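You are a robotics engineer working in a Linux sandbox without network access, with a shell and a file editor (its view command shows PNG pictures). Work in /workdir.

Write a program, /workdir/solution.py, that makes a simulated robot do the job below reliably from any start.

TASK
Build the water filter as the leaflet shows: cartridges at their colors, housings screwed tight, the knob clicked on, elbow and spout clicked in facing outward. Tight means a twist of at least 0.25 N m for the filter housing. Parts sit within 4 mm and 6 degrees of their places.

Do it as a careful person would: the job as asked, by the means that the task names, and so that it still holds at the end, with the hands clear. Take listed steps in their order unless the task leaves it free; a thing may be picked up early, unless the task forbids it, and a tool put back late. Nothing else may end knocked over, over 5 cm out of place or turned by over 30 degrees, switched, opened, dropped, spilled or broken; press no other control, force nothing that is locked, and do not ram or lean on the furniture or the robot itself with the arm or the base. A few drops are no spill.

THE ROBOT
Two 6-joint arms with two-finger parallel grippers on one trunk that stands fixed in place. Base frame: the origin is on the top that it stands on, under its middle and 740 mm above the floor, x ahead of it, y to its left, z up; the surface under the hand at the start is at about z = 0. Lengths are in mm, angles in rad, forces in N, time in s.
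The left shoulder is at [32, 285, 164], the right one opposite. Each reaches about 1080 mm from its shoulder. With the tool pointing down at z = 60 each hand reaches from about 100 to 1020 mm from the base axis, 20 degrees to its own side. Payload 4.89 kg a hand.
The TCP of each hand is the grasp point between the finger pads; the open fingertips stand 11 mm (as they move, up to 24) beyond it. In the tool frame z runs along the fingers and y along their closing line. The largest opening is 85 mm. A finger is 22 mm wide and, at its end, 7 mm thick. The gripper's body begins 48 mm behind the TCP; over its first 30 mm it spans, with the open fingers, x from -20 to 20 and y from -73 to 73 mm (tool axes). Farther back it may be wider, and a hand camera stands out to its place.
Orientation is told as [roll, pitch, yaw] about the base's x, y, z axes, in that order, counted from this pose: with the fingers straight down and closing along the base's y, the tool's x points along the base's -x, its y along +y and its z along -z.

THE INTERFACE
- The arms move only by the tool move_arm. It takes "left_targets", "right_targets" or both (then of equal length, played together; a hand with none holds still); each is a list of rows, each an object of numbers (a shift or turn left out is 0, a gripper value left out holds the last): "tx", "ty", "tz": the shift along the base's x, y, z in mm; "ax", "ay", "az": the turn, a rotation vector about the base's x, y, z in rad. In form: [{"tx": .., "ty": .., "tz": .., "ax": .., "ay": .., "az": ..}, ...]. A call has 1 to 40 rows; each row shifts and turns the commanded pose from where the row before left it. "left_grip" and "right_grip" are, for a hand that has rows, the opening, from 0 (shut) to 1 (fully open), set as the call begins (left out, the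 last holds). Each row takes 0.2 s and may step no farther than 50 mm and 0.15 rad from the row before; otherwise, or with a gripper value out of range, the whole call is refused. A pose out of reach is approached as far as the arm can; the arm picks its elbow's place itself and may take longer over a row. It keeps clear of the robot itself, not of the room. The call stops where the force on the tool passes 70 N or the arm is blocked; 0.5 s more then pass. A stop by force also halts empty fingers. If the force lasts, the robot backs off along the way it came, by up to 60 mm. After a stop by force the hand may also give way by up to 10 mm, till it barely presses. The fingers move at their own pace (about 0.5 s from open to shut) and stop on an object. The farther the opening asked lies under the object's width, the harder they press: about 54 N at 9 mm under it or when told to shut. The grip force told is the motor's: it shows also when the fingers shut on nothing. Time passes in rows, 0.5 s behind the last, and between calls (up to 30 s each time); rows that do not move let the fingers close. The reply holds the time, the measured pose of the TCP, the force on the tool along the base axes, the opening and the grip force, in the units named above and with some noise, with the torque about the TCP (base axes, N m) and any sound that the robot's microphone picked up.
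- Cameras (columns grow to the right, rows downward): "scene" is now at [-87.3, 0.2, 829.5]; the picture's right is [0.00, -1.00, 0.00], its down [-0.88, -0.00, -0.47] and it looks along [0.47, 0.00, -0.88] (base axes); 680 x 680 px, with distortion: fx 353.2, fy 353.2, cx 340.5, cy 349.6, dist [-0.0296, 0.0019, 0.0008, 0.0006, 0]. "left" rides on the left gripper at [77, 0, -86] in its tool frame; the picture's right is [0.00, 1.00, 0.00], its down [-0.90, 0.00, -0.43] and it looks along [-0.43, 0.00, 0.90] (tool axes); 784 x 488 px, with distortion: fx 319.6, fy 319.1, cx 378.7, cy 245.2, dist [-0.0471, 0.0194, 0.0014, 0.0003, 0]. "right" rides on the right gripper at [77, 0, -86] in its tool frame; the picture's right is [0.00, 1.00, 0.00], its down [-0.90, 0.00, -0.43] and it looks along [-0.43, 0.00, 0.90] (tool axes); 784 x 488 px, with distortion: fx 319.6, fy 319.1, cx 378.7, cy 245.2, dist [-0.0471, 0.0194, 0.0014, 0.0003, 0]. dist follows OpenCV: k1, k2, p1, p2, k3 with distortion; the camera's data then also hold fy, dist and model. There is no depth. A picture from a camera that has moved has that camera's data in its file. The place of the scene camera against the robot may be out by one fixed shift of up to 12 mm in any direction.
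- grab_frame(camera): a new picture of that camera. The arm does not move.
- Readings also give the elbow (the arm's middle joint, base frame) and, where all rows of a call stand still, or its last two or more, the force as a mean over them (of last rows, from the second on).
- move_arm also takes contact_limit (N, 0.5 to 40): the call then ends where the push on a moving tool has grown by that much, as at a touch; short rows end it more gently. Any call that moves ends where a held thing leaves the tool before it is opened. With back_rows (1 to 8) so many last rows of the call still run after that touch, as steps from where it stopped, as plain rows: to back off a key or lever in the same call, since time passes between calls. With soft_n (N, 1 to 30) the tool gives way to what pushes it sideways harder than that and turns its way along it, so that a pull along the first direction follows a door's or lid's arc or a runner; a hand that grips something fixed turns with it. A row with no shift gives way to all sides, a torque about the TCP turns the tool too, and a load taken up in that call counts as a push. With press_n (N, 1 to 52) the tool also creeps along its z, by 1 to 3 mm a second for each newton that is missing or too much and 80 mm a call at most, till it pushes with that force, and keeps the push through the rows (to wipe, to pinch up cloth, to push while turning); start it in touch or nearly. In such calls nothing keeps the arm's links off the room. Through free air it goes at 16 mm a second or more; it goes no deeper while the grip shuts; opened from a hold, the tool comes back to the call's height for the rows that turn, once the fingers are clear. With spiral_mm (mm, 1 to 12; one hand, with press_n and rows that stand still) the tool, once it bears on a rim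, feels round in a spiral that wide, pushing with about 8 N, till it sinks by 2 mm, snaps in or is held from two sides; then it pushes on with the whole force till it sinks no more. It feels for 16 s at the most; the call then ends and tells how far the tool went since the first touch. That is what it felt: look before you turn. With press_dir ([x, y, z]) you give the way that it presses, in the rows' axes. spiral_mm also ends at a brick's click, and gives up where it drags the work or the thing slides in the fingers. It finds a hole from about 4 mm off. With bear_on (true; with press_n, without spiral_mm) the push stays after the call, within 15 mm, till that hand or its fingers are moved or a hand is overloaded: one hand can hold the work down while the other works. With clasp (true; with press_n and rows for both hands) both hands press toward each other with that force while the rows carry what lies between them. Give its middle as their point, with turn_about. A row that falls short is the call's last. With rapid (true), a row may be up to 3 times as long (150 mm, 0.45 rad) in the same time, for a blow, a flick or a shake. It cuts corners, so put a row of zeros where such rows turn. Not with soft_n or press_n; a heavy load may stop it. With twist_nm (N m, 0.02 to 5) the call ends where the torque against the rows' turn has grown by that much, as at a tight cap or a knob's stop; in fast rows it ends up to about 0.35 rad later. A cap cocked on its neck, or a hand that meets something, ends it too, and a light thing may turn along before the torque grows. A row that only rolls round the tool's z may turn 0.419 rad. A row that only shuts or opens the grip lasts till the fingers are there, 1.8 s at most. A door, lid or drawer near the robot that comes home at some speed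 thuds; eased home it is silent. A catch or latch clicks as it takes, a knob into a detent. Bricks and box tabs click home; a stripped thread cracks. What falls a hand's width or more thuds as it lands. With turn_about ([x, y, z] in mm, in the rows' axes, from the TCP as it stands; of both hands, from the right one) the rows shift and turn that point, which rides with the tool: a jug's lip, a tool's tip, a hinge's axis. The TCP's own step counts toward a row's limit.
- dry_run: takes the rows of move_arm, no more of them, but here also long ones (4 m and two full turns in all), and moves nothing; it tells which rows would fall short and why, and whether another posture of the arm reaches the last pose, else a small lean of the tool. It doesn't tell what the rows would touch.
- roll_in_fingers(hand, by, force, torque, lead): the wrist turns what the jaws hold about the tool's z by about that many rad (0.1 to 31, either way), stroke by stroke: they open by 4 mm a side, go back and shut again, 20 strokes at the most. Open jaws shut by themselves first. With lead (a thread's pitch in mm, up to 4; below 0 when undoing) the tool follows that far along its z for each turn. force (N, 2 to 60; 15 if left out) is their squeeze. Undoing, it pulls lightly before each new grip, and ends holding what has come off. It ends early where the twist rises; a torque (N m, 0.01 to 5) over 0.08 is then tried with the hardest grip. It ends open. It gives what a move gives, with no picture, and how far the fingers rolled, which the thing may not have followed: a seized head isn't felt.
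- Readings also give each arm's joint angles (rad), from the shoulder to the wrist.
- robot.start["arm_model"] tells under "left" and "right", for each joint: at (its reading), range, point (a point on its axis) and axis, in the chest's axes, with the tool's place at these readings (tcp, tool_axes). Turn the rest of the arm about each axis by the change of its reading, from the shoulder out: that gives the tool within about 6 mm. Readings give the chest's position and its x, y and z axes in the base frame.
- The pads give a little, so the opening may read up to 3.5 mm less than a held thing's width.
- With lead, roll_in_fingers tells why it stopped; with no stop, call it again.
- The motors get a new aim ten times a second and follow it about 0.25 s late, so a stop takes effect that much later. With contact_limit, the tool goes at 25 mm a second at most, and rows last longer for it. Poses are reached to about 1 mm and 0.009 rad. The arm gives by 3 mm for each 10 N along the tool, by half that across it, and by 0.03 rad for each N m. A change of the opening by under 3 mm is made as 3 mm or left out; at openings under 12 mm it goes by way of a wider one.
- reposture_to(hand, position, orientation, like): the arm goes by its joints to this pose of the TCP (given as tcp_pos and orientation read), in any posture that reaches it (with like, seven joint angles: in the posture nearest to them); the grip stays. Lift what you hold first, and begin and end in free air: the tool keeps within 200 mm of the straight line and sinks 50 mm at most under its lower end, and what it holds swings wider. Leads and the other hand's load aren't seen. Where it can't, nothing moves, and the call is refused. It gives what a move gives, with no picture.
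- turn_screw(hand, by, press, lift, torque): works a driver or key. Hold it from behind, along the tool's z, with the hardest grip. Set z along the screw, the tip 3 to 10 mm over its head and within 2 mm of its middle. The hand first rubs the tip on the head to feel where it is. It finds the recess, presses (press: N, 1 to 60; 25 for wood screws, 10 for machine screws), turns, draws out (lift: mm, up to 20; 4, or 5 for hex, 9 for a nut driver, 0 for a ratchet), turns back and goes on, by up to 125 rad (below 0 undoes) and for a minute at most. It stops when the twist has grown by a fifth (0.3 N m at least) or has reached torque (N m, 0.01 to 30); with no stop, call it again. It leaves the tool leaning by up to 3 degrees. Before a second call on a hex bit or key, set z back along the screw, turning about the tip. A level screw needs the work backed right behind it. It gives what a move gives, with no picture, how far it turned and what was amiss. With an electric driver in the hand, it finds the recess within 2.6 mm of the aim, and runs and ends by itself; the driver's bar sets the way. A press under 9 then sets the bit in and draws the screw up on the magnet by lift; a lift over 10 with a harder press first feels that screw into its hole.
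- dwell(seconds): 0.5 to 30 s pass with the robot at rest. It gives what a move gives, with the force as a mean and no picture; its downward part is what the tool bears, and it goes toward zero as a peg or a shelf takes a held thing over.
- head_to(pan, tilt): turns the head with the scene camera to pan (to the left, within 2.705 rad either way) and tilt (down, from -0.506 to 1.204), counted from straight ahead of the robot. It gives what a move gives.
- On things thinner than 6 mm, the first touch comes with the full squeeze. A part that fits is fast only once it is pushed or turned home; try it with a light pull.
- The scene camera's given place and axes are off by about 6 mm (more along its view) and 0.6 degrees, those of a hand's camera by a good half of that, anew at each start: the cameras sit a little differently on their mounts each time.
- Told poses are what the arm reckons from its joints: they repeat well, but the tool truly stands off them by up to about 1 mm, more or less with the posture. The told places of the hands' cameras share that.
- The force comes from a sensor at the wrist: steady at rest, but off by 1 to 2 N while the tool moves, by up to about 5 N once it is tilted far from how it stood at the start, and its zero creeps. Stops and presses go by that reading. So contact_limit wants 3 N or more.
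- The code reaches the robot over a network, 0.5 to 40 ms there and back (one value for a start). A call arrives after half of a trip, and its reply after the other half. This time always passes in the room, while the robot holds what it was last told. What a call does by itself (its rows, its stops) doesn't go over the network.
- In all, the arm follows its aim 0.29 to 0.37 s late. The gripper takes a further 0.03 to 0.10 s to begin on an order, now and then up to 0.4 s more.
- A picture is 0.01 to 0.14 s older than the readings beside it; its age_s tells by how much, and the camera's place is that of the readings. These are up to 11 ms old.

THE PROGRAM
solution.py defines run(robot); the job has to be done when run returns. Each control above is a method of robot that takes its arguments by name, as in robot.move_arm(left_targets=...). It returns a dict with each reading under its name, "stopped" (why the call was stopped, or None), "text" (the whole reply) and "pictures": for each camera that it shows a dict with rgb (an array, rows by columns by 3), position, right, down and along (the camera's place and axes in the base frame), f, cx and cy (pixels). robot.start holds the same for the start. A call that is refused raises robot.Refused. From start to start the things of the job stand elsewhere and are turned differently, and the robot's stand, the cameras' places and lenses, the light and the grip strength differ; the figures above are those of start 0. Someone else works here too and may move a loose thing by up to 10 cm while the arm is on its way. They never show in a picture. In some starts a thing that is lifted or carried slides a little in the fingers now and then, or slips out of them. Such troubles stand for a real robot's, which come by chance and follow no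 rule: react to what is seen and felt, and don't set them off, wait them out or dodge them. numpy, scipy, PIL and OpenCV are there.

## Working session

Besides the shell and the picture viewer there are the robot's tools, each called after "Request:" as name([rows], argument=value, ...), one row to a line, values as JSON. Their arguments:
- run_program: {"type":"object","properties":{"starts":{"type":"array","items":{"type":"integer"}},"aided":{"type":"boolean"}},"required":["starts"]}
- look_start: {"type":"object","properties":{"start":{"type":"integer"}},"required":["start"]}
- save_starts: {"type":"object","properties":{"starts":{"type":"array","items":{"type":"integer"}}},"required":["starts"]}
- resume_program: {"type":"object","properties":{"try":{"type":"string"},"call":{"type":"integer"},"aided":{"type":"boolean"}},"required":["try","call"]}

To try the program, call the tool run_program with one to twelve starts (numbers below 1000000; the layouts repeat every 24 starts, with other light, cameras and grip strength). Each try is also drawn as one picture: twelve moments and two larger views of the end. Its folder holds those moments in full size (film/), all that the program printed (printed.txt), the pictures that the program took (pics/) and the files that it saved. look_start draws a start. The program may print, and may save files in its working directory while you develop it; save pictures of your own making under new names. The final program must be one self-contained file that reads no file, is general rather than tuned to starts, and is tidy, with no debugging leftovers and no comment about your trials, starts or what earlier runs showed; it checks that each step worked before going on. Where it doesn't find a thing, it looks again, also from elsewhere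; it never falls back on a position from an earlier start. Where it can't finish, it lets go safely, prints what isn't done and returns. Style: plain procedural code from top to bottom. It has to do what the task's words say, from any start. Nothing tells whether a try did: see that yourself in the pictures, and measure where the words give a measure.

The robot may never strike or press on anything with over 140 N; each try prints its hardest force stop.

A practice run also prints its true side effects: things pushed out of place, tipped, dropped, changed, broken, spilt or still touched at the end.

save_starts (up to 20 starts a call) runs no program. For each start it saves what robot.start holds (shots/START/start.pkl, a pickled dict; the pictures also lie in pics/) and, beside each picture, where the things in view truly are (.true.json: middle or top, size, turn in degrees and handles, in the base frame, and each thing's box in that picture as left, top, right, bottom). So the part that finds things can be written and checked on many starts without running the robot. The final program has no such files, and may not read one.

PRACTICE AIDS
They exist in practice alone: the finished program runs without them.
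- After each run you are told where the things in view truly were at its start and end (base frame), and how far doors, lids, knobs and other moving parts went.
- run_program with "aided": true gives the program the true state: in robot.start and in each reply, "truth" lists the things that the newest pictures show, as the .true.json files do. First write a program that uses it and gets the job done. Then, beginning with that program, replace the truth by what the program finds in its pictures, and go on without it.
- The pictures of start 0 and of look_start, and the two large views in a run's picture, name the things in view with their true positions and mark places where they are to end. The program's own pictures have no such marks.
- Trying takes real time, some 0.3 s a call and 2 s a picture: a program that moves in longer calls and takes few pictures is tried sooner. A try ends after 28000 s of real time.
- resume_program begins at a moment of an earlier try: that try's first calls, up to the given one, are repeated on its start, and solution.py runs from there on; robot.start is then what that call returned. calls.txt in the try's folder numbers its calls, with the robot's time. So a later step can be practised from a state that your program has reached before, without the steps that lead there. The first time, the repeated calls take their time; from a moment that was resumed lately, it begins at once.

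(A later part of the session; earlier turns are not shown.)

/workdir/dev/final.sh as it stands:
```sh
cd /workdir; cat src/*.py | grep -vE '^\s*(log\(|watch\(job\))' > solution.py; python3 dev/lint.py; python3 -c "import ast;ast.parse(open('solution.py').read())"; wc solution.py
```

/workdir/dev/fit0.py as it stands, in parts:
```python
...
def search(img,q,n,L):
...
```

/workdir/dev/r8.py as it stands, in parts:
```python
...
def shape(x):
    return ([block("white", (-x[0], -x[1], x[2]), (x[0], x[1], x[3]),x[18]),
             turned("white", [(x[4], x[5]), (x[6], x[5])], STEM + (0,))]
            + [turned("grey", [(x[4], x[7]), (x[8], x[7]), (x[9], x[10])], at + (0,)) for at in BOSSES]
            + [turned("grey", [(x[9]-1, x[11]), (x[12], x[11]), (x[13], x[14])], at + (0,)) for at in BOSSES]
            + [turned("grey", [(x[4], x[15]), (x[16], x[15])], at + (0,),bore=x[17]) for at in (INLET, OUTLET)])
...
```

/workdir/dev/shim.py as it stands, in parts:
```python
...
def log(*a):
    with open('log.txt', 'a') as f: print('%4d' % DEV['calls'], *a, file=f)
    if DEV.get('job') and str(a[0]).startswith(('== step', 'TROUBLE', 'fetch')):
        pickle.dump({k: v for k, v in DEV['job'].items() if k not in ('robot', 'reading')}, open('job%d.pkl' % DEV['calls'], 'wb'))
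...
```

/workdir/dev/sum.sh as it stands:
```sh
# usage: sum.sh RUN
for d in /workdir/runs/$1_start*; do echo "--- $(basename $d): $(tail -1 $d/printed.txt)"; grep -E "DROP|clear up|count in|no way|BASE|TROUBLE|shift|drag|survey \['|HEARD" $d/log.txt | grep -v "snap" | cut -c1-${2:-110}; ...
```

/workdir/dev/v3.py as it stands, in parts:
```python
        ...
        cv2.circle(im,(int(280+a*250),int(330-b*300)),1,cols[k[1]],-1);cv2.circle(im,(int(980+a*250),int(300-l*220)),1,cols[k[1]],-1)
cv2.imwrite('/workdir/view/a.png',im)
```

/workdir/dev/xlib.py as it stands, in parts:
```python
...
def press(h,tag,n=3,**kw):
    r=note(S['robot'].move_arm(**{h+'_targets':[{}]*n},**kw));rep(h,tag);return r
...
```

Request:
run_program(starts=[208,209,210,211,212,213,214,215,229], aided=true)

```text
start 208: the program ran to its end; ended at 1512 s after 672 calls; force stops 0; side effects: none; picture: runs/055_start208/film.png
truly, at the start (base frame, mm): water filter base middle [177.0, -68.0, 33.0], turned 75.0 degrees; seal ring middle [261.0, -360.0, 15.0], turned -77.0 degrees; white filter cartridge middle [425.0, 211.0, 45.0], turned 116.0 degrees; black filter cartridge middle [265.0, 316.0, 45.0], turned 2.0 degrees; green filter cartridge middle [332.0, 285.0, 45.0], turned 176.0 degrees; filter housing middle [398.0, 84.0, 28.0], turned 24.0 degrees; filter housing middle [462.0, 352.0, 28.0], turned 109.0 degrees; filter housing middle [570.0, 224.0, 28.0], turned -77.0 degrees; inlet elbow middle [420.0, -253.0, 9.0], turned -172.0 degrees; flow knob middle [319.0, -282.0, 11.0], turned 82.0 degrees; filter spout middle [550.0, -441.0, 10.0], turned 82.0 degrees; spout holder middle [526.0, -393.0, 11.0], turned -84.0 degrees; water filter leaflet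 middle [610.0, -87.0, 133.0], turned -86.0 degrees
truly, at the end (base frame, mm): water filter base middle [174.0, -67.0, 33.0], turned 74.0 degrees; white filter cartridge middle [147.0, -164.0, 95.0], turned -119.0 degrees; black filter cartridge middle [171.0, -77.0, 95.0], turned -11.0 degrees; green filter cartridge middle [195.0, 10.0, 95.0], turned 154.0 degrees; filter housing middle [172.0, -77.0, 92.0], turned -21.0 degrees; filter housing middle [196.0, 10.0, 92.0], turned 9.0 degrees; filter housing middle [147.0, -164.0, 92.0], turned 92.0 degrees; inlet elbow middle [129.0, -232.0, 55.0], turned 75.0 degrees; flow knob middle [240.0, 72.0, 41.0], turned 11.0 degrees; filter spout middle [200.0, 113.0, 113.0], turned 74.0 degrees
The filter is built.

start 209: the program ran to its end; ended at 1432 s after 630 calls; force stops 0; side effects: none; picture: runs/055_start209/film.png
truly, at the start (base frame, mm): water filter base middle [293.0, -3.0, 33.0], turned -7.0 degrees; seal ring middle [195.0, -196.0, 15.0], turned -82.0 degrees; white filter cartridge middle [149.0, 120.0, 45.0], turned 117.0 degrees; seal ring middle [208.0, -280.0, 15.0], turned -82.0 degrees; black filter cartridge middle [403.0, 467.0, 45.0], turned 73.0 degrees; seal ring middle [220.0, -363.0, 15.0], turned -82.0 degrees; green filter cartridge middle [243.0, 269.0, 45.0], turned -44.0 degrees; filter housing middle [361.0, 160.0, 28.0], turned 98.0 degrees; filter housing middle [350.0, 279.0, 57.0], turned -97.0 degrees; filter housing middle [507.0, 278.0, 28.0], turned 110.0 degrees; inlet elbow middle [416.0, -424.0, 9.0], turned 146.0 degrees; flow knob middle [294.0, -353.0, 11.0], turned -49.0 degrees; filter spout middle [427.0, -505.0, 10.0],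 turned -139.0 degrees; spout holder middle [447.0, -345.0, 11.0], turned -90.0 degrees; water filter leaflet middle [609.0, -67.0, 133.0], turned -87.0 degrees
truly, at the end (base frame, mm): water filter base middle [292.0, -2.0, 33.0], turned -7.0 degrees; white filter cartridge middle [193.0, 11.0, 95.0], turned -171.0 degrees; black filter cartridge middle [282.0, -1.0, 95.0], turned -102.0 degrees; seal ring middle [370.0, -12.0, 32.0], turned 179.0 degrees; green filter cartridge middle [371.0, -11.0, 95.0], turned 128.0 degrees; filter housing middle [371.0, -12.0, 92.0], turned -87.0 degrees; filter housing middle [193.0, 11.0, 92.0], turned 32.0 degrees; filter housing middle [282.0, -1.0, 92.0], turned -102.0 degrees; inlet elbow middle [122.0, 20.0, 55.0], turned -7.0 degrees; flow knob middle [439.0, -47.0, 41.0], turned -91.0 degrees; filter spout middle [474.0, -1.0, 113.0], turned -8.0 degrees
The filter is built.

start 210: the program ran to its end; ended at 1399 s after 610 calls; force stops 0; side effects: none; picture: runs/055_start210/film.png
truly, at the start (base frame, mm): water filter base middle [152.0, -38.0, 33.0], turned -92.0 degrees; seal ring middle [326.0, -237.0, 15.0], turned -98.0 degrees; white filter cartridge middle [260.0, 303.0, 45.0], turned 141.0 degrees; seal ring middle [314.0, -321.0, 15.0], turned -98.0 degrees; black filter cartridge middle [273.0, 471.0, 45.0], turned 110.0 degrees; seal ring middle [302.0, -404.0, 15.0], turned -98.0 degrees; green filter cartridge middle [176.0, 356.0, 45.0], turned 7.0 degrees; filter housing middle [315.0, 182.0, 28.0], turned -94.0 degrees; filter housing middle [378.0, 379.0, 28.0], turned -35.0 degrees; filter housing middle [426.0, 263.0, 57.0], turned -94.0 degrees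; inlet elbow middle [438.0, -125.0, 9.0], turned -161.0 degrees; flow knob middle [353.0, -60.0, 11.0], turned 148.0 degrees; filter spout middle [487.0, -435.0, 89.0], turned -97.0 degrees; water filter leaflet middle [590.0, -45.0, 133.0], turned -90.0 degrees; spout holder middle [504.0, -380.0, 11.0], turned -117.0 degrees; seal rest middle [314.0, -321.0, 6.0], turned -98.0 degrees
truly, at the end (base frame, mm): water filter base middle [154.0, -40.0, 33.0], turned -92.0 degrees; white filter cartridge middle [157.0, 60.0, 95.0], turned 126.0 degrees; seal ring middle [154.0, -31.0, 32.0], turned -90.0 degrees; black filter cartridge middle [155.0, -30.0, 95.0], turned -81.0 degrees; green filter cartridge middle [152.0, -120.0, 95.0], turned 137.0 degrees; filter housing middle [151.0, -120.0, 92.0], turned -7.0 degrees; filter housing middle [154.0, -30.0, 92.0], turned -8.0 degrees; filter housing middle [156.0, 60.0, 92.0], turned -8.0 degrees; inlet elbow middle [159.0, 131.0, 55.0], turned -92.0 degrees; flow knob middle [123.0, -191.0, 41.0], turned 174.0 degrees; filter spout middle [172.0, -220.0, 113.0], turned -92.0 degrees
The filter is built.

start 211: the program ran to its end; ended at 1433 s after 634 calls; force stops 0; side effects: none; picture: runs/055_start211/film.png
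truly, at the start (base frame, mm): water filter base middle [307.0, 54.0, 33.0], turned 26.0 degrees; seal ring middle [84.0, -128.0, 15.0], turned -54.0 degrees; white filter cartridge middle [329.0, 319.0, 45.0], turned 71.0 degrees; seal ring middle [134.0, -196.0, 15.0], turned -54.0 degrees; seal ring middle [183.0, -264.0, 15.0], turned -54.0 degrees; filter housing middle [248.0, 234.0, 28.0], turned 9.0 degrees; filter housing middle [424.0, 511.0, 28.0], turned 53.0 degrees; filter housing middle [447.0, 343.0, 28.0], turned 156.0 degrees; inlet elbow middle [590.0, -149.0, 9.0], turned -108.0 degrees; flow knob middle [434.0, -173.0, 11.0], turned 45.0 degrees; filter spout middle [444.0, -324.0, 10.0], turned 138.0 degrees; spout holder middle [407.0, -275.0, 11.0], turned -89.0 degrees; water filter leaflet middle [638.0, 130.0, 133.0], turned -92.0 degrees
truly, at the end (base frame, mm): water filter base middle [303.0, 53.0, 33.0], turned 26.0 degrees; seal ring middle [212.0, 10.0, 32.0], turned -168.0 degrees; white filter cartridge middle [212.0, 11.0, 95.0], turned 159.0 degrees; black filter cartridge middle [294.0, 49.0, 95.0], turned -23.0 degrees; seal ring middle [375.0, 89.0, 32.0], turned 136.0 degrees; green filter cartridge middle [375.0, 88.0, 95.0], turned -89.0 degrees; filter housing middle [213.0, 10.0, 92.0], turned 140.0 degrees; filter housing middle [294.0, 49.0, 92.0], turned 47.0 degrees; filter housing middle [375.0, 88.0, 92.0], turned 55.0 degrees; inlet elbow middle [149.0, -20.0, 55.0], turned 26.0 degrees; flow knob middle [451.0, 95.0, 41.0], turned 77.0 degrees; filter spout middle [455.0, 153.0, 113.0], turned 26.0 degrees
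The filter is built.

start 212: the program ran to its end; ended at 1322 s after 599 calls; force stops 0; side effects: none; picture: runs/055_start212/film.png
truly, at the start (base frame, mm): water filter base middle [304.0, 62.0, 33.0], turned 150.0 degrees; seal ring middle [146.0, -129.0, 15.0], turned -87.0 degrees; white filter cartridge middle [267.0, 253.0, 45.0], turned 73.0 degrees; seal ring middle [151.0, -214.0, 15.0], turned -87.0 degrees; black filter cartridge middle [235.0, 464.0, 45.0], turned 70.0 degrees; seal ring middle [155.0, -298.0, 15.0], turned -87.0 degrees; green filter cartridge middle [211.0, 334.0, 45.0], turned -4.0 degrees; filter housing middle [374.0, 397.0, 28.0], turned 161.0 degrees; filter housing middle [411.0, 494.0, 28.0], turned -12.0 degrees; filter housing middle [446.0, 299.0, 28.0], turned -6.0 degrees; inlet elbow middle [318.0, -210.0, 9.0], turned -116.0 degrees; flow knob middle [321.0, -128.0, 11.0], turned -137.0 degrees; filter spout middle [578.0, -244.0, 10.0], turned 38.0 degrees; spout holder middle [447.0, -245.0, 11.0], turned -90.0 degrees; water filter leaflet middle [641.0, 90.0, 133.0], turned -90.0 degrees
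truly, at the end (base frame, mm): water filter base middle [304.0, 62.0, 33.0], turned 150.0 degrees; white filter cartridge middle [390.0, 11.0, 95.0], turned 70.0 degrees; black filter cartridge middle [312.0, 57.0, 95.0], turned -155.0 degrees; seal ring middle [234.0, 102.0, 32.0], turned -26.0 degrees; green filter cartridge middle [234.0, 101.0, 95.0], turned -150.0 degrees; filter housing middle [235.0, 101.0, 92.0], turned 51.0 degrees; filter housing middle [391.0, 12.0, 92.0], turned 70.0 degrees; filter housing middle [313.0, 57.0, 92.0], turned 51.0 degrees; inlet elbow middle [452.0, -24.0, 55.0], turned 151.0 degrees; flow knob middle [185.0, 160.0, 41.0], turned 61.0 degrees; filter spout middle [136.0, 131.0, 113.0], turned 149.0 degrees
The filter is built.

start 213: the program ran to its end; ended at 1502 s after 640 calls; force stops 0; side effects: none; picture: runs/055_start213/film.png
truly, at the start (base frame, mm): water filter base middle [287.0, -140.0, 33.0], turned -13.0 degrees; seal ring middle [244.0, -311.0, 15.0], turned -92.0 degrees; white filter cartridge middle [212.0, 85.0, 45.0], turned -28.0 degrees; seal ring middle [241.0, -395.0, 15.0], turned -92.0 degrees; black filter cartridge middle [254.0, 398.0, 45.0], turned 167.0 degrees; seal ring middle [238.0, -479.0, 15.0], turned -92.0 degrees; green filter cartridge middle [120.0, 179.0, 45.0], turned -76.0 degrees; filter housing middle [369.0, 64.0, 28.0], turned -92.0 degrees; filter housing middle [274.0, 249.0, 28.0], turned 82.0 degrees; filter housing middle [412.0, 212.0, 28.0], turned 20.0 degrees; inlet elbow middle [428.0, -294.0, 9.0], turned 72.0 degrees; flow knob middle [306.0, -276.0, 11.0], turned 88.0 degrees; filter spout middle [444.0, -447.0, 10.0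], turned -16.0 degrees; water filter leaflet middle [643.0, -104.0, 133.0], turned -88.0 degrees
truly, at the end (base frame, mm): water filter base middle [287.0, -140.0, 33.0], turned -13.0 degrees; seal ring middle [189.0, -117.0, 32.0], turned 111.0 degrees; white filter cartridge middle [189.0, -118.0, 95.0], turned -167.0 degrees; black filter cartridge middle [277.0, -138.0, 95.0], turned 47.0 degrees; green filter cartridge middle [364.0, -157.0, 95.0], turned -55.0 degrees; filter housing middle [277.0, -138.0, 92.0], turned 9.0 degrees; filter housing middle [365.0, -158.0, 92.0], turned -24.0 degrees; filter housing middle [189.0, -118.0, 92.0], turned 12.0 degrees; inlet elbow middle [120.0, -102.0, 55.0], turned -12.0 degrees; filter spout middle [468.0, -157.0, 113.0], turned -13.0 degrees
Trouble: the fingers missed the housing.
The filter is built.

start 214: the program ran to its end; ended at 1498 s after 630 calls; force stops 0; side effects: none; picture: runs/055_start214/film.png
truly, at the start (base frame, mm): water filter base middle [324.0, -10.0, 33.0], turned 46.0 degrees; seal ring middle [159.0, -276.0, 15.0], turned -53.0 degrees; white filter cartridge middle [260.0, 237.0, 45.0], turned -76.0 degrees; seal ring middle [210.0, -343.0, 15.0], turned -53.0 degrees; black filter cartridge middle [225.0, 436.0, 45.0], turned -51.0 degrees; seal ring middle [261.0, -410.0, 15.0], turned -53.0 degrees; green filter cartridge middle [244.0, 366.0, 45.0], turned 137.0 degrees; filter housing middle [417.0, 247.0, 28.0], turned 121.0 degrees; filter housing middle [457.0, 423.0, 28.0], turned -135.0 degrees; filter housing middle [551.0, 265.0, 28.0], turned -110.0 degrees; inlet elbow middle [555.0, -309.0, 9.0], turned -102.0 degrees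; flow knob middle [437.0, -253.0, 11.0], turned 163.0 degrees; filter spout middle [622.0, -389.0, 10.0], turned 117.0 degrees; spout holder middle [450.0, -344.0, 11.0], turned -97.0 degrees; water filter leaflet middle [618.0, -34.0, 133.0], turned -92.0 degrees
truly, at the end (base frame, mm): water filter base middle [323.0, -10.0, 33.0], turned 46.0 degrees; white filter cartridge middle [254.0, -82.0, 95.0], turned 142.0 degrees; black filter cartridge middle [316.0, -18.0, 95.0], turned 70.0 degrees; green filter cartridge middle [379.0, 47.0, 95.0], turned -150.0 degrees; filter housing middle [316.0, -17.0, 92.0], turned 55.0 degrees; filter housing middle [253.0, -82.0, 92.0], turned 70.0 degrees; filter housing middle [379.0, 48.0, 92.0], turned -86.0 degrees; inlet elbow middle [204.0, -133.0, 55.0], turned 47.0 degrees; flow knob middle [447.0, 81.0, 41.0], turned 55.0 degrees; filter spout middle [431.0, 136.0, 113.0], turned 45.0 degrees
Trouble: the housing is not where it was.
The filter is built.

start 215: the program ran to its end; ended at 1613 s after 692 calls; force stops 0; side effects: none; picture: runs/055_start215/film.png
truly, at the start (base frame, mm): water filter base middle [280.0, 44.0, 33.0], turned 145.0 degrees; seal ring middle [249.0, -190.0, 15.0], turned -88.0 degrees; white filter cartridge middle [244.0, 251.0, 45.0], turned -92.0 degrees; seal ring middle [252.0, -274.0, 15.0], turned -88.0 degrees; seal ring middle [255.0, -358.0, 15.0], turned -88.0 degrees; green filter cartridge middle [201.0, 362.0, 45.0], turned 53.0 degrees; filter housing middle [389.0, 326.0, 28.0], turned 128.0 degrees; filter housing middle [361.0, 482.0, 28.0], turned 16.0 degrees; filter housing middle [498.0, 496.0, 28.0], turned -4.0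 degrees; inlet elbow middle [530.0, -181.0, 9.0], turned 100.0 degrees; flow knob middle [313.0, -197.0, 11.0], turned 61.0 degrees; filter spout middle [456.0, -380.0, 10.0], turned 36.0 degrees; spout holder middle [447.0, -245.0, 11.0], turned -90.0 degrees; water filter leaflet middle [603.0, 91.0, 133.0], turned -84.0 degrees; seal rest middle [252.0, -274.0, 6.0], turned -88.0 degrees
truly, at the end (base frame, mm): water filter base middle [279.0, 46.0, 33.0], turned 145.0 degrees; white filter cartridge middle [361.0, -12.0, 95.0], turned -81.0 degrees; black filter cartridge middle [288.0, 40.0, 95.0], turned 31.0 degrees; green filter cartridge middle [213.0, 91.0, 95.0], turned -168.0 degrees; filter housing middle [214.0, 92.0, 92.0], turned 50.0 degrees; filter housing middle [287.0, 40.0, 92.0], turned 94.0 degrees; filter housing middle [361.0, -12.0, 92.0], turned 49.0 degrees; inlet elbow middle [419.0, -53.0, 55.0], turned 144.0 degrees; flow knob middle [170.0, 155.0, 41.0], turned 8.0 degrees; filter spout middle [118.0, 130.0, 113.0], turned 145.0 degrees
Trouble: the right arm was stopped on its way.
The filter is built.

start 229: the program ran to its end; ended at 1415 s after 611 calls; force stops 0; side effects: none; picture: runs/055_start229/film.png
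truly, at the start (base frame, mm): water filter base middle [246.0, -143.0, 33.0], turned 141.0 degrees; seal ring middle [259.0, -411.0, 15.0], turned -65.0 degrees; white filter cartridge middle [108.0, 88.0, 45.0], turned 120.0 degrees; seal ring middle [296.0, -487.0, 15.0], turned -65.0 degrees; black filter cartridge middle [189.0, 228.0, 45.0], turned 148.0 degrees; green filter cartridge middle [183.0, 320.0, 45.0], turned 58.0 degrees; filter housing middle [330.0, 198.0, 28.0], turned -61.0 degrees; filter housing middle [435.0, 277.0, 28.0], turned -95.0 degrees; filter housing middle [540.0, 236.0, 28.0], turned 75.0 degrees; inlet elbow middle [566.0, -394.0, 9.0], turned -78.0 degrees; flow knob middle [372.0, -333.0, 11.0], turned 94.0 degrees; filter spout middle [478.0, -435.0, 19.0], turned -163.0 degrees; water filter leaflet middle [579.0, -84.0, 133.0], turned -96.0 degrees; spout holder middle [447.0, -445.0, 11.0], turned -90.0 degrees; seal rest middle [296.0, -487.0, 6.0], turned -65.0 degrees
truly, at the end (base frame, mm): water filter base middle [245.0, -143.0, 33.0], turned 141.0 degrees; white filter cartridge middle [323.0, -206.0, 95.0], turned -21.0 degrees; black filter cartridge middle [252.0, -150.0, 95.0], turned 52.0 degrees; seal ring middle [322.0, -207.0, 32.0], turned -163.0 degrees; green filter cartridge middle [182.0, -93.0, 95.0], turned 4.0 degrees; filter housing middle [183.0, -93.0, 92.0], turned -133.0 degrees; filter housing middle [253.0, -150.0, 92.0], turned -134.0 degrees; filter housing middle [323.0, -206.0, 92.0], turned 7.0 degrees; flow knob middle [144.0, -27.0, 41.0], turned -81.0 degrees; filter spout middle [90.0, -49.0, 113.0], turned 142.0 degrees
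The filter is built.
```

```bash
cd /workdir && sh dev/sum.sh 055 170; echo; for d in runs/05[45]_start*; do python3 - $d <<'EOF'
import sys,re
d=sys.argv[1];L=open(d+'/log.txt').read().split('\n');out=[];step=None;tq={};press={};feet=[];rim={}
for l in L:
    m=re.search(r'== step (\d+) (\S+)',l)
    if m: step=int(m[1])
    m=re.search(r'turn -0.02 .*\] \[.*\] \[(.*)\]',l)
    if m: tq[step]=max(tq.get(step,0),float(m[1].split(',')[2]))
    m=re.search(r'press (\d+) (True|False)',l)
    if m: press[step]=m[1]+m[2][0]
    m=re.search(r'housing foot (\S+)',l)
    if m: feet.append(round(float(m[1]),1))
    if 'line up' in l: rim[step]=rim.get(step,0)+1
print(d[5:],'twist',list(tq.values()),'feet',feet,'snap',list(press.values()),'lineups',list(rim.values()))
EOF
done; grep -h "facing" runs/055*/log.txt | awk '{printf "%s ", $3}'; echo; cat runs/055*/calls.txt | grep -ciE "crack"
```

```text
--- 055_start208: The filter is built.
  33 shift housing -inf
  48 shift spout -inf
--- 055_start209: The filter is built.
--- 055_start210: The filter is built.
--- 055_start211: The filter is built.
  33 shift elbow -inf
  50 shift spout 1.448068847042841
--- 055_start212: The filter is built.
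  33 shift spout -inf
--- 055_start213: The filter is built.
 146 drag left [ 237.25 -479.18   12.  ] [ 3.1  74.94  0.  ] [-0.14 -0.19 -0.97]
 448 TROUBLE RuntimeError('the fingers missed the housing') | None [280.9 293.2  33.4]
--- 055_start214: The filter is built.
  33 shift spout -inf
 427 TROUBLE RuntimeError('the housing is not where it was') | None [536.  224.  125.2]
--- 055_start215: The filter is built.
  33 shift elbow -inf
  50 shift spout -inf
 170 TROUBLE RuntimeError('the right arm was stopped on its way') | stopped in row 7 (right hand): the held thing left the tool; the commanded pose is now the measured on
 199 count in ring
--- 055_start229: The filter is built.
  33 shift housing 2.1393970673934484
  49 shift spout -inf

054_start200 twist [1.05, 0.74, 0.68] feet [34.3, 34.5, 34.2] snap ['35T', '35T', '20T'] lineups [2, 3, 3, 3, 2, 2, 2, 2, 2, 2, 2, 2]
054_start201 twist [0.89, 1.04, 0.84] feet [34.6, 34.5, 34.4] snap ['35T', '20T', '20T'] lineups [3, 3, 3, 3, 2, 2, 2, 2, 3, 2, 2, 2]
054_start202 twist [0.8, 0.71, 0.95] feet [33.9, 33.9, 33.8] snap ['35T', '20T', '35T'] lineups [2, 3, 3, 4, 2, 2, 2, 2, 2, 2, 2, 2]
054_start203 twist [0.68, 0.77, 0.8] feet [34.2, 34.7, 34.5] snap ['50T', '35T', '35T'] lineups [2, 3, 3, 3, 2, 2, 2, 2, 2, 2, 2, 2]
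054_start204 twist [0.72, 0.75, 0.67] feet [34.6, 34.6, 34.5] snap ['35T', '35T', '35T'] lineups [2, 3, 3, 3, 2, 2, 2, 2, 2, 2, 2, 2]
054_start205 twist [0.97, 0.75, 0.85] feet [34.0, 34.1, 33.9] snap ['20T', '35T', '20T'] lineups [2, 4, 3, 3, 2, 2, 2, 2, 2, 2, 2, 6]
054_start206 twist [0.77, 0.71, 0.92] feet [34.3, 34.3, 34.2] snap ['50T', '50T', '35T'] lineups [2, 3, 4, 3, 2, 2, 2, 2, 2, 3, 2, 2]
054_start207 twist [0.76, 0.64, 0.9] feet [34.1, 34.1, 34.3] snap ['50T', '20T', '20T'] lineups [2, 3, 3, 3, 2, 2, 2, 2, 2, 2, 2, 2]
055_start208 twist [0.72, 0.61, 0.75] feet [34.3, 34.9, 35.0] snap ['50T', '35T', '35T'] lineups [2, 3, 5, 3, 2, 2, 2, 2, 2, 2, 2, 2]
055_start209 twist [0.74, 0.83, 0.73] feet [34.8, 34.7, 34.8] snap ['35T', '35T', '20T'] lineups [2, 3, 4, 3, 2, 2, 2, 2, 2, 2, 2, 2]
055_start210 twist [0.79, 0.94, 0.67] feet [34.4, 34.3, 34.2] snap ['50T', '35T', '35T'] lineups [2, 4, 3, 3, 2, 2, 2, 2, 2, 2, 3, 2]
055_start211 twist [0.78, 0.64, 0.9] feet [33.8, 34.0, 34.0] snap ['35T', '35T', '35T'] lineups [2, 5, 4, 3, 2, 2, 2, 2, 2, 5, 3, 2]
055_start212 twist [0.64, 0.63, 0.69] feet [34.1, 34.1, 34.4] snap ['20T', '35T', '35T'] lineups [2, 4, 3, 3, 2, 2, 2, 2, 2, 2, 2, 2]
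055_start213 twist [0.73, 0.79, 0.63, 0] feet [34.3, 34.4, 34.3] snap ['20T', '35T', '35T'] lineups [2, 3, 3, 3, 2, 2, 2, 2, 2, 2, 2, 2]
055_start214 twist [0.67, 0.94, 0.74] feet [33.7, 34.2, 34.3] snap ['35T', '20T', '35T'] lineups [2, 3, 3, 4, 2, 2, 2, 2, 2, 2, 2, 2]
055_start215 twist [0.72, 0.73, 0.69] feet [34.0, 34.0, 34.1] snap ['35T', '35T', '35T'] lineups [2, 3, 3, 2, 2, 2, 2, 2, 2, 3, 2]
055_start229 twist [0.73, 0.62, 0.66] feet [34.6, 34.5, 34.3] snap ['50T', '20T', '20T'] lineups [2, 3, 3, 4, 2, 2, 2, 2, 2, 2, 2, 2]
-173.9 -39.3 -0.8 -15.8 1.1 122.6 -0.5 -2.8 1.2 2.9 -0.2 90.7 -0.0 -0.2 -3.1 -1.9 4.0 -0.8 -13.6 0.9 -12.9 -1.3 -1.0 0.2 15.4 -0.7 0.7 -0.1 2.4 2.2 3.1 0.5 75.2 0.6 -42.8 -0.1 134.4 -1.2 
0
```

```bash
cd /workdir && sh dev/final.sh && cp solution.py final_a.py && grep -nE "truth|open\(|pickle|log\(|DEV|watch" solution.py; md5sum solution.py
```

```text
unused globals ['run']
long []
  2287  13941 113464 solution.py
801:# Colours as log(red / green), log(blue / green) and log(green), counted from the table's: middles and spreads.
859:    logs = np.log(picture["smooth"] + 6)
1055:                contrast = np.log(np.median(rim) / (middle.mean() + 1))
2766b35d57a99a55d0f97de9eeecd6ed  solution.py
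```

Request:
run_program(starts=[312,313,314,315,316,317,318,319], aided=false)

```text
start 312: the program ran to its end; ended at 1508 s after 661 calls; force stops 0; side effects: none; picture: runs/056_start312/film.png
truly, at the start (base frame, mm): water filter base middle [177.0, -10.0, 33.0], turned 89.0 degrees; seal ring middle [281.0, -266.0, 15.0], turned -80.0 degrees; white filter cartridge middle [358.0, 122.0, 45.0], turned 51.0 degrees; seal ring middle [296.0, -349.0, 15.0], turned -80.0 degrees; black filter cartridge middle [404.0, 474.0, 45.0], turned -133.0 degrees; seal ring middle [311.0, -432.0, 15.0], turned -80.0 degrees; green filter cartridge middle [172.0, 278.0, 45.0], turned 60.0 degrees; filter housing middle [364.0, 258.0, 28.0], turned 39.0 degrees; filter housing middle [272.0, 393.0, 28.0], turned 173.0 degrees; filter housing middle [604.0, 307.0, 28.0], turned -35.0 degrees; inlet elbow middle [432.0, -217.0, 9.0], turned -32.0 degrees; flow knob middle [354.0, -124.0, 11.0], turned -126.0 degrees; filter spout middle [533.0, -439.0, 10.0], turned -20.0 degrees; water filter leaflet middle [594.0, 10.0, 133.0], turned -87.0 degrees; spout holder middle [457.0, -389.0, 11.0], turned -79.0 degrees; seal rest middle [296.0, -349.0, 6.0], turned -80.0 degrees
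truly, at the end (base frame, mm): water filter base middle [177.0, -9.0, 33.0], turned 89.0 degrees; white filter cartridge middle [176.0, -109.0, 95.0], turned 155.0 degrees; black filter cartridge middle [178.0, -20.0, 95.0], turned -179.0 degrees; green filter cartridge middle [179.0, 70.0, 95.0], turned -84.0 degrees; filter housing middle [176.0, -109.0, 92.0], turned 53.0 degrees; filter housing middle [179.0, 71.0, 92.0], turned 106.0 degrees; filter housing middle [177.0, -19.0, 92.0], turned -25.0 degrees; inlet elbow middle [174.0, -180.0, 55.0], turned 89.0 degrees; flow knob middle [206.0, 142.0, 41.0], turned 29.0 degrees; filter spout middle [156.0, 171.0, 113.0], turned 89.0 degrees
The filter is built.

start 313: the program ran to its end; ended at 1473 s after 628 calls; force stops 0; side effects: none; picture: runs/056_start313/film.png
truly, at the start (base frame, mm): water filter base middle [225.0, -66.0, 33.0], turned -51.0 degrees; seal ring middle [380.0, -346.0, 15.0], turned -103.0 degrees; white filter cartridge middle [252.0, 150.0, 45.0], turned 98.0 degrees; seal ring middle [361.0, -429.0, 15.0], turned -103.0 degrees; black filter cartridge middle [272.0, 388.0, 45.0], turned 56.0 degrees; seal ring middle [342.0, -511.0, 15.0], turned -103.0 degrees; green filter cartridge middle [180.0, 257.0, 45.0], turned 106.0 degrees; filter housing middle [348.0, 190.0, 28.0], turned 34.0 degrees; filter housing middle [265.0, 307.0, 57.0], turned -88.0 degrees; filter housing middle [475.0, 202.0, 28.0], turned 163.0 degrees; inlet elbow middle [520.0, -333.0, 9.0], turned -36.0 degrees; flow knob middle [421.0, -146.0, 11.0], turned -156.0 degrees; filter spout middle [508.0, -489.0, 10.0], turned 28.0 degrees; spout holder middle [488.0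, -405.0, 11.0], turned -59.0 degrees; seal rest middle [361.0, -429.0, 6.0], turned -103.0 degrees; water filter leaflet middle [616.0, -99.0, 133.0], turned -88.0 degrees
truly, at the end (base frame, mm): water filter base middle [224.0, -65.0, 33.0], turned -51.0 degrees; seal ring middle [275.0, -128.0, 32.0], turned -62.0 degrees; white filter cartridge middle [160.0, 13.0, 95.0], turned 141.0 degrees; seal ring middle [217.0, -57.0, 32.0], turned 132.0 degrees; black filter cartridge middle [218.0, -58.0, 95.0], turned -15.0 degrees; seal ring middle [161.0, 12.0, 32.0], turned -103.0 degrees; green filter cartridge middle [273.0, -127.0, 95.0], turned -116.0 degrees; filter housing middle [274.0, -128.0, 92.0], turned 94.0 degrees; filter housing middle [161.0, 12.0, 92.0], turned -49.0 degrees; filter housing middle [218.0, -58.0, 92.0], turned -26.0 degrees; inlet elbow middle [117.0, 68.0, 55.0], turned -53.0 degrees; flow knob middle [299.0, -200.0, 41.0], turned 85.0 degrees; filter spout middle [355.0, -191.0, 113.0], turned -51.0 degrees
The filter is built.

start 314: the program ran to its end; ended at 1516 s after 666 calls; force stops 0; side effects: none; picture: runs/056_start314/film.png
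truly, at the start (base frame, mm): water filter base middle [316.0, 82.0, 33.0], turned -48.0 degrees; seal ring middle [178.0, -195.0, 15.0], turned -67.0 degrees; seal ring middle [211.0, -273.0, 15.0], turned -67.0 degrees; seal ring middle [244.0, -350.0, 15.0], turned -67.0 degrees; filter housing middle [344.0, 357.0, 57.0], turned -63.0 degrees; filter housing middle [476.0, 509.0, 28.0], turned 177.0 degrees; filter housing middle [479.0, 339.0, 28.0], turned -11.0 degrees; inlet elbow middle [430.0, -142.0, 9.0], turned 87.0 degrees; flow knob middle [341.0, -228.0, 11.0], turned 8.0 degrees; filter spout middle [432.0, -405.0, 10.0], turned -46.0 degrees; water filter leaflet middle [627.0, 50.0, 133.0], turned -94.0 degrees; spout holder middle [447.0, -245.0, 11.0], turned -90.0 degrees
truly, at the end (base frame, mm): water filter base middle [311.0, 81.0, 33.0], turned -48.0 degrees; seal ring middle [244.0, 156.0, 32.0], turned -104.0 degrees; white filter cartridge middle [244.0, 154.0, 95.0], turned 45.0 degrees; seal ring middle [305.0, 88.0, 32.0], turned -5.0 degrees; black filter cartridge middle [304.0, 87.0, 95.0], turned -127.0 degrees; seal ring middle [365.0, 21.0, 32.0], turned -85.0 degrees; green filter cartridge middle [364.0, 21.0, 95.0], turned -85.0 degrees; filter housing middle [244.0, 155.0, 92.0], turned -18.0 degrees; filter housing middle [304.0, 88.0, 92.0], turned 22.0 degrees; filter housing middle [365.0, 21.0, 92.0], turned 37.0 degrees; inlet elbow middle [197.0, 208.0, 55.0], turned -49.0 degrees; flow knob middle [394.0, -50.0, 41.0], turned 75.0 degrees; filter spout middle [449.0, -37.0, 113.0], turned -48.0 degrees
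Trouble: the right arm was stopped on its way.
The filter is built.

start 315: the program ran to its end; ended at 1423 s after 639 calls; force stops 0; side effects: none; picture: runs/056_start315/film.png
truly, at the start (base frame, mm): water filter base middle [310.0, -38.0, 33.0], turned -13.0 degrees; seal ring middle [255.0, -232.0, 15.0], turned -109.0 degrees; white filter cartridge middle [350.0, 123.0, 45.0], turned 75.0 degrees; seal ring middle [227.0, -312.0, 15.0], turned -109.0 degrees; green filter cartridge middle [249.0, 273.0, 45.0], turned 140.0 degrees; filter housing middle [446.0, 92.0, 28.0], turned -64.0 degrees; filter housing middle [488.0, 394.0, 28.0], turned 79.0 degrees; filter housing middle [374.0, 264.0, 28.0], turned -54.0 degrees; inlet elbow middle [391.0, -194.0, 9.0], turned 168.0 degrees; flow knob middle [330.0, -304.0, 11.0], turned -8.0 degrees; filter spout middle [396.0, -334.0, 10.0], turned 4.0 degrees; water filter leaflet middle [627.0, -34.0, 133.0], turned -89.0 degrees; spout holder middle [432.0, -288.0, 11.0], turned -70.0 degrees
truly, at the end (base frame, mm): water filter base middle [309.0, -38.0, 33.0], turned -13.0 degrees; white filter cartridge middle [211.0, -15.0, 95.0], turned -71.0 degrees; black filter cartridge middle [299.0, -36.0, 95.0], turned -178.0 degrees; green filter cartridge middle [387.0, -57.0, 95.0], turned 107.0 degrees; filter housing middle [387.0, -56.0, 92.0], turned 162.0 degrees; filter housing middle [212.0, -16.0, 92.0], turned -99.0 degrees; filter housing middle [300.0, -36.0, 92.0], turned -80.0 degrees; inlet elbow middle [143.0, 0.0, 55.0], turned -13.0 degrees; flow knob middle [452.0, -97.0, 41.0], turned 89.0 degrees; filter spout middle [490.0, -55.0, 113.0],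 turned -13.0 degrees
The filter is built.

start 316: the program ran to its end; ended at 1365 s after 615 calls; force stops 0; side effects: none; picture: runs/056_start316/film.png
truly, at the start (base frame, mm): water filter base middle [318.0, -22.0, 33.0], turned 46.0 degrees; seal ring middle [190.0, -253.0, 15.0], turned -87.0 degrees; white filter cartridge middle [150.0, 189.0, 45.0], turned -122.0 degrees; seal ring middle [194.0, -337.0, 15.0], turned -87.0 degrees; black filter cartridge middle [207.0, 352.0, 45.0], turned 124.0 degrees; green filter cartridge middle [186.0, 259.0, 45.0], turned 57.0 degrees; filter housing middle [418.0, 239.0, 28.0], turned 116.0 degrees; filter housing middle [387.0, 422.0, 28.0], turned 45.0 degrees; filter housing middle [563.0, 331.0, 28.0], turned 36.0 degrees; inlet elbow middle [342.0, -250.0, 9.0], turned 54.0 degrees; flow knob middle [310.0, -345.0, 11.0], turned -13.0 degrees; filter spout middle [585.0, -440.0, 10.0], turned 87.0 degrees; water filter leaflet middle [635.0, -31.0, 133.0], turned -92.0 degrees; spout holder middle [447.0, -345.0, 11.0], turned -90.0 degrees
truly, at the end (base frame, mm): water filter base middle [317.0, -20.0, 33.0], turned 46.0 degrees; white filter cartridge middle [247.0, -91.0, 95.0], turned 171.0 degrees; black filter cartridge middle [309.0, -27.0, 95.0], turned -5.0 degrees; green filter cartridge middle [372.0, 38.0, 95.0], turned -90.0 degrees; filter housing middle [247.0, -92.0, 92.0], turned 130.0 degrees; filter housing middle [310.0, -27.0, 92.0], turned 69.0 degrees; filter housing middle [372.0, 38.0, 92.0], turned 25.0 degrees; inlet elbow middle [198.0, -143.0, 55.0], turned 46.0 degrees; flow knob middle [441.0, 71.0, 41.0], turned -78.0 degrees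; filter spout middle [424.0, 127.0, 113.0], turned 47.0 degrees
The filter is built.

start 317: the program ran to its end; ended at 1718 s after 765 calls; force stops 0; side effects: none; picture: runs/056_start317/film.png
truly, at the start (base frame, mm): water filter base middle [230.0, 174.0, 33.0], turned -15.0 degrees; seal ring middle [154.0, -95.0, 15.0], turned -62.0 degrees; white filter cartridge middle [190.0, 339.0, 45.0], turned 64.0 degrees; seal ring middle [194.0, -169.0, 15.0], turned -62.0 degrees; black filter cartridge middle [248.0, 626.0, 45.0], turned -155.0 degrees; seal ring middle [233.0, -244.0, 15.0], turned -62.0 degrees; green filter cartridge middle [263.0, 506.0, 45.0], turned -148.0 degrees; filter housing middle [360.0, 338.0, 57.0], turned -63.0 degrees; filter housing middle [471.0, 468.0, 28.0], turned -5.0 degrees; filter housing middle [512.0, 375.0, 28.0], turned -1.0 degrees; inlet elbow middle [425.0, -94.0, 9.0], turned -91.0 degrees; flow knob middle [294.0, -102.0, 11.0], turned -180.0 degrees; filter spout middle [598.0, -242.0, 10.0], turned 48.0 degrees; water filter leaflet middle [636.0, 103.0, 133.0], turned -89.0 degrees; spout holder middle [447.0, -245.0, 11.0], turned -90.0 degrees; seal rest middle [194.0, -169.0, 6.0], turned -62.0 degrees
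truly, at the end (base frame, mm): water filter base middle [228.0, 173.0, 33.0], turned -15.0 degrees; white filter cartridge middle [132.0, 199.0, 95.0], turned 102.0 degrees; black filter cartridge middle [218.0, 176.0, 95.0], turned 129.0 degrees; green filter cartridge middle [305.0, 152.0, 95.0], turned 124.0 degrees; filter housing middle [132.0, 199.0, 92.0], turned -99.0 degrees; filter housing middle [219.0, 176.0, 92.0], turned 19.0 degrees; filter housing middle [305.0, 152.0, 92.0], turned -14.0 degrees; inlet elbow middle [63.0, 218.0, 55.0], turned -16.0 degrees; flow knob middle [368.0, 108.0, 41.0], turned -31.0 degrees; filter spout middle [408.0, 150.0, 113.0], turned -14.0 degrees
The filter is built.

start 318: the program ran to its end; ended at 1577 s after 658 calls; force stops 0; side effects: none; picture: runs/056_start318/film.png
truly, at the start (base frame, mm): water filter base middle [253.0, -201.0, 33.0], turned -14.0 degrees; seal ring middle [285.0, -377.0, 15.0], turned -92.0 degrees; white filter cartridge middle [212.0, 80.0, 45.0], turned -36.0 degrees; seal ring middle [281.0, -461.0, 15.0], turned -92.0 degrees; black filter cartridge middle [137.0, 150.0, 45.0], turned -10.0 degrees; seal ring middle [278.0, -545.0, 15.0], turned -92.0 degrees; green filter cartridge middle [264.0, 217.0, 45.0], turned -151.0 degrees; filter housing middle [335.0, 36.0, 28.0], turned 43.0 degrees; filter housing middle [372.0, 158.0, 28.0], turned -173.0 degrees; filter housing middle [521.0, 144.0, 28.0], turned -18.0 degrees; inlet elbow middle [642.0, -412.0, 9.0], turned 114.0 degrees; flow knob middle [358.0, -414.0, 11.0], turned -63.0 degrees; filter spout middle [444.0, -587.0, 10.0], turned -132.0 degrees; water filter leaflet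 middle [587.0, -130.0, 133.0], turned -90.0 degrees; seal rest middle [281.0, -461.0, 6.0], turned -92.0 degrees
truly, at the end (base frame, mm): water filter base middle [256.0, -201.0, 33.0], turned -14.0 degrees; seal ring middle [246.0, -199.0, 32.0], turned 157.0 degrees; white filter cartridge middle [159.0, -176.0, 95.0], turned 62.0 degrees; black filter cartridge middle [246.0, -198.0, 95.0], turned 142.0 degrees; green filter cartridge middle [334.0, -220.0, 95.0], turned 118.0 degrees; filter housing middle [333.0, -221.0, 92.0], turned -21.0 degrees; filter housing middle [246.0, -198.0, 92.0], turned 27.0 degrees; filter housing middle [159.0, -176.0, 92.0], turned 121.0 degrees; inlet elbow middle [90.0, -159.0, 55.0], turned -15.0 degrees; flow knob middle [397.0, -263.0, 41.0], turned 168.0 degrees; filter spout middle [436.0, -222.0, 113.0], turned -15.0 degrees
The filter is built.

start 319: the program ran to its end; ended at 1530 s after 644 calls; force stops 0; side effects: none; picture: runs/056_start319/film.png
truly, at the start (base frame, mm): water filter base middle [313.0, -71.0, 33.0], turned 4.0 degrees; seal ring middle [275.0, -350.0, 15.0], turned -96.0 degrees; white filter cartridge middle [177.0, 60.0, 45.0], turned -118.0 degrees; black filter cartridge middle [119.0, 194.0, 45.0], turned -172.0 degrees; green filter cartridge middle [237.0, 213.0, 45.0], turned 14.0 degrees; filter housing middle [320.0, 113.0, 28.0], turned 34.0 degrees; filter housing middle [357.0, 242.0, 28.0], turned -133.0 degrees; filter housing middle [452.0, 95.0, 28.0], turned -70.0 degrees; inlet elbow middle [551.0, -364.0, 9.0], turned 62.0 degrees; flow knob middle [453.0, -268.0, 11.0], turned -66.0 degrees; filter spout middle [603.0, -487.0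, 10.0], turned -26.0 degrees; water filter leaflet middle [634.0, -91.0, 133.0], turned -89.0 degrees; spout holder middle [447.0, -445.0, 11.0], turned -90.0 degrees; seal rest middle [266.0, -434.0, 6.0], turned -96.0 degrees
truly, at the end (base frame, mm): water filter base middle [313.0, -72.0, 33.0], turned 4.0 degrees; white filter cartridge middle [213.0, -79.0, 95.0], turned 96.0 degrees; black filter cartridge middle [303.0, -72.0, 95.0], turned 4.0 degrees; seal ring middle [393.0, -65.0, 32.0], turned 115.0 degrees; green filter cartridge middle [393.0, -67.0, 95.0], turned 73.0 degrees; filter housing middle [303.0, -73.0, 92.0], turned 5.0 degrees; filter housing middle [393.0, -66.0, 92.0], turned -55.0 degrees; filter housing middle [213.0, -79.0, 92.0], turned 72.0 degrees; inlet elbow middle [142.0, -84.0, 55.0], turned 4.0 degrees; flow knob middle [466.0, -88.0, 41.0], turned 149.0 degrees; filter spout middle [491.0, -35.0, 113.0], turned 5.0 degrees
Trouble: the right arm was stopped on its way.
The filter is built.
```

```bash
cd /workdir; ls runs/056_start314; ls runs/056_start314/film | head -20; head -5 runs/056_start314/calls.txt | cut -c1-260; grep -h -iE "left the tool|thud|crack" runs/056*/calls.txt | cut -c1-250 | head
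```

```text
calls.txt
film
film.png
pics
printed.txt
solution.py
00_0s.png
01_46s.png
02_161s.png
03_254s.png
04_374s.png
05_522s.png
06_767s.png
07_836s.png
08_1033s.png
09_1115s.png
10_1425s.png
11_1516s.png
1 5.1 s move_arm
2 9.6 s move_arm
3 9.6 s grab_frame
4 19.5 s move_arm
5 19.5 s grab_frame
```

View /workdir/runs/056_start314/film.png

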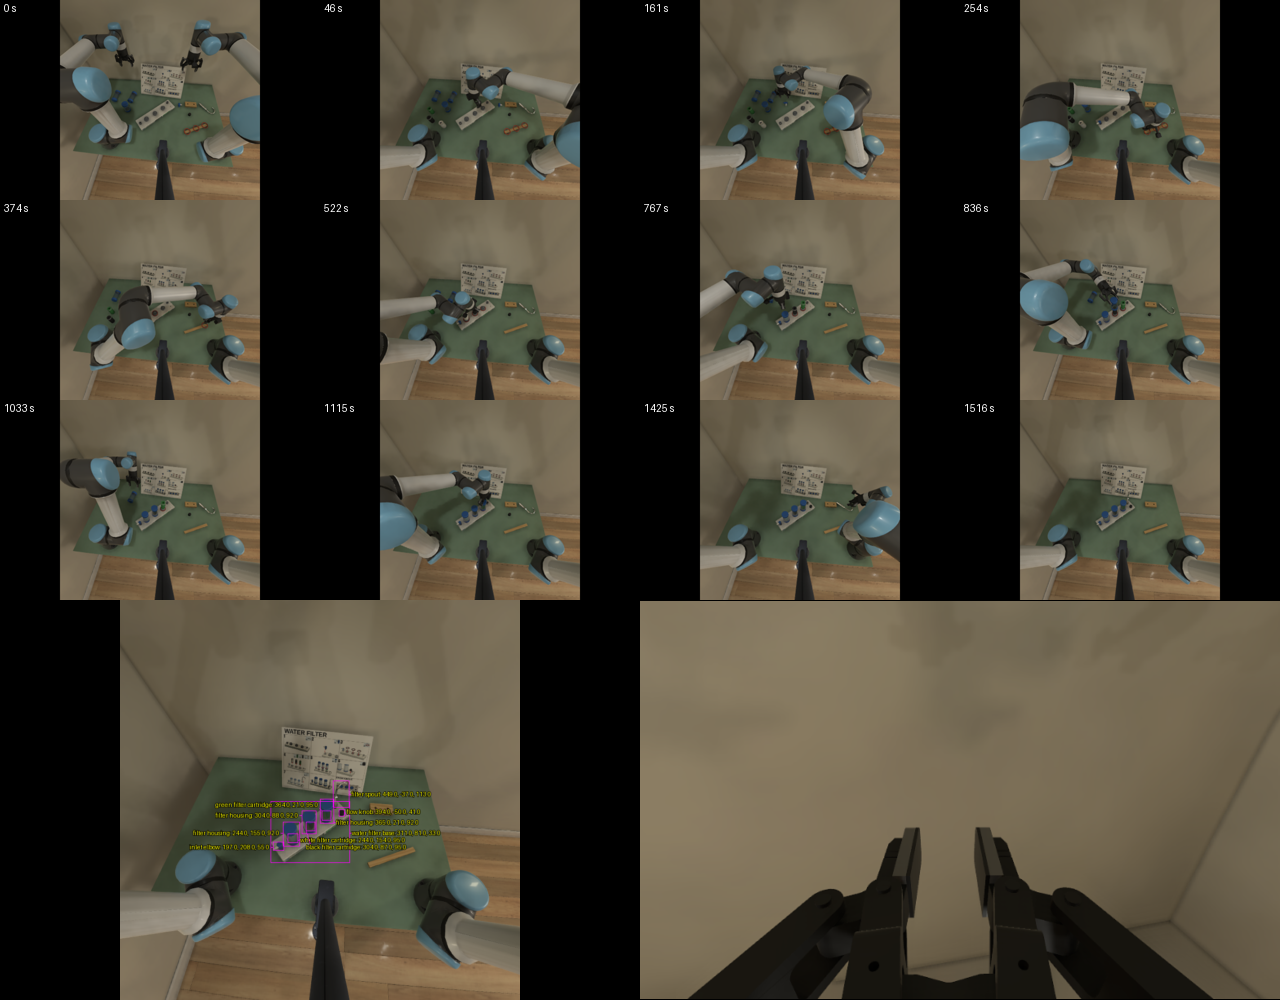

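```bash
cd /workdir && for s in 314 317 319; do echo $s; python3 - $s <<'EOF'
import sys,os
d='/workdir/runs/056_start%s'%sys.argv[1]
calls=[l.split() for l in open(d+'/calls.txt')];g=[c for c in calls if c[3]=='grab_frame']
names=sorted((int(n.split('_')[0]),n) for n in os.listdir(d+'/pics') if n.endswith('.png') and not n.startswith('000'))
print(' '.join('%s%s'%(c[0],n.split('_')[1][0]) for c,(i,n) in zip(g,names)))
print(names[:3],len(names),len(g),[l for l in open(d+'/calls.txt') if len(l.split())>4][:3])
EOF
done
```

```text
314
3s 5l 7l 9l 12r 14r 16r 18r 20r 22r 24r 27l 29l 31l 33l 37r 38s 44r 52l 53s 59l 64l 74l 84l 87l 95l 98l 99s 106l 111l 114l 121l 124l 125s 135l 140l 146l 151l 154l 170l 173l 174s 186l 188l 194l 199l 203l 206l 215l 218l 219s 225l 230l 235l 239l 240s 246l 250l 255l 258l 259s 266l 271l 276l 279l 280s 287l 292l 303l 314l 326l 337l 346l 354l 370l 371s 379l 380l 381s 383l 384l 385s 395l 406l 417l 428l 438l 445l 458l 459s 468l 469l 470s 473l 474l 475s 487l 499l 510l 521l 530l 538l 550r 551s 559r 564r 574r 583r 586r 587s 599s 601r 603r 605r 608l 610l 612l 615r 617r 619r 622r 623s 629r 634r 644r 653r 656r 665r
[(4, '004_scene.png'), (7, '007_left.png'), (9, '009_left.png')] 128 128 []
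317
3s 5l 7l 9l 12r 14r 16r 18r 20r 22r 24r 27l 29l 31l 33l 36l 37s 44l 45l 46s 53l 54s 61l 62l 63s 70l 71s 77l 78l 79s 87r 88s 95r 98r 108r 118r 121r 130r 133r 134s 144r 146r 152r 159r 162r 175r 178r 192r 195r 210r 213r 226r 229r 243r 246r 247s 260r 265r 271r 275r 282r 286l 287s 298l 303l 306l 311l 318l 321l 322s 332l 337l 342l 346r 347s 353r 356r 361r 364r 365s 371r 376r 381r 384r 385s 392r 393r 394s 399r 400r 401s 413r 424r 438r 449r 458r 465r 476r 477s 483r 484r 485s 488r 500r 512r 523r 535r 545r 552r 565l 566s 573l 574l 575s 580l 593l 605l 616l 627l 636l 644l 663r 664s 670r 675r 679r 686r 692r 694r 701r 709r 712r 713s 719r 724r 734r 744r 753r 756r 764r
[(4, '004_scene.png'), (7, '007_left.png'), (9, '009_left.png')] 140 140 []
319
3s 5l 7l 9l 12r 14r 16r 18r 20r 22r 24r 27l 29l 31l 33l 37r 38s 45r 46r 47s 50r 51r 52s 59r 68r 71r 79r 83l 84s 91l 96l 101l 108l 111l 112s 119l 124l 128l 135l 138l 147l 150l 151s 165l 166s 173l 178l 181l 185l 188l 197l 200l 201s 207l 212l 218l 222r 223s 229r 234r 242r 246l 247s 255l 257l 262l 265l 266s 273l 274l 275s 278l 279l 280s 289l 301l 313l 324l 334l 341l 353r 354s 363s 365r 367r 369r 372l 374l 376l 378l 380l 382l 384l 386l 388l 391l 392s 399l 402l 414l 426l 438l 449l 458l 465l 479r 480s 487r 492r 501r 513r 524r 536r 546r 553r 566r 567s 573r 578r 588r 597r 600r 601s 608r 611r 619r 629r 632r 643r
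[(4, '004_scene.png'), (7, '007_left.png'), (9, '009_left.png')] 129 129 []
```

```bash
cd /workdir && cat > dev/pv.py <<'EOF'
import sys,os,glob,cv2,numpy as np
# usage: pv.py cols scale RUN:call ...   pictures of a clean run by call number
ims=[]
for a in sys.argv[3:]:
    r,c=a.split(':');d=glob.glob('/workdir/runs/*start'+r)[-1]
    g=[l.split()[0] for l in open(d+'/calls.txt') if 'grab_frame' in l]
    names=sorted((int(n.split('_')[0]),n) for n in os.listdir(d+'/pics') if n.endswith('.png') and not n.startswith('000'))
    im=cv2.imread(d+'/pics/'+names[g.index(c)][1])
    if im.shape[0]==680: im=cv2.resize(im[250:530,115:565],(784,488),interpolation=cv2.INTER_CUBIC)
    im=cv2.resize(np.clip(im*1.3,0,255).astype(np.uint8),None,fx=float(sys.argv[2]),fy=float(sys.argv[2]),interpolation=cv2.INTER_AREA)
    cv2.putText(im,a,(5,18),0,0.55,(0,255,255),1);ims.append(im)
cols=int(sys.argv[1])
while len(ims)%cols: ims.append(np.zeros_like(ims[0]))
cv2.imwrite('/workdir/view/a.png',np.vstack([np.hstack(ims[i:i+cols]) for i in range(0,len(ims),cols)]))
EOF
python3 dev/pv.py 3 0.62 314:586 314:599 314:622 319:353 319:363 319:391 317:162 317:195 317:243
```

```text
(no output)
```

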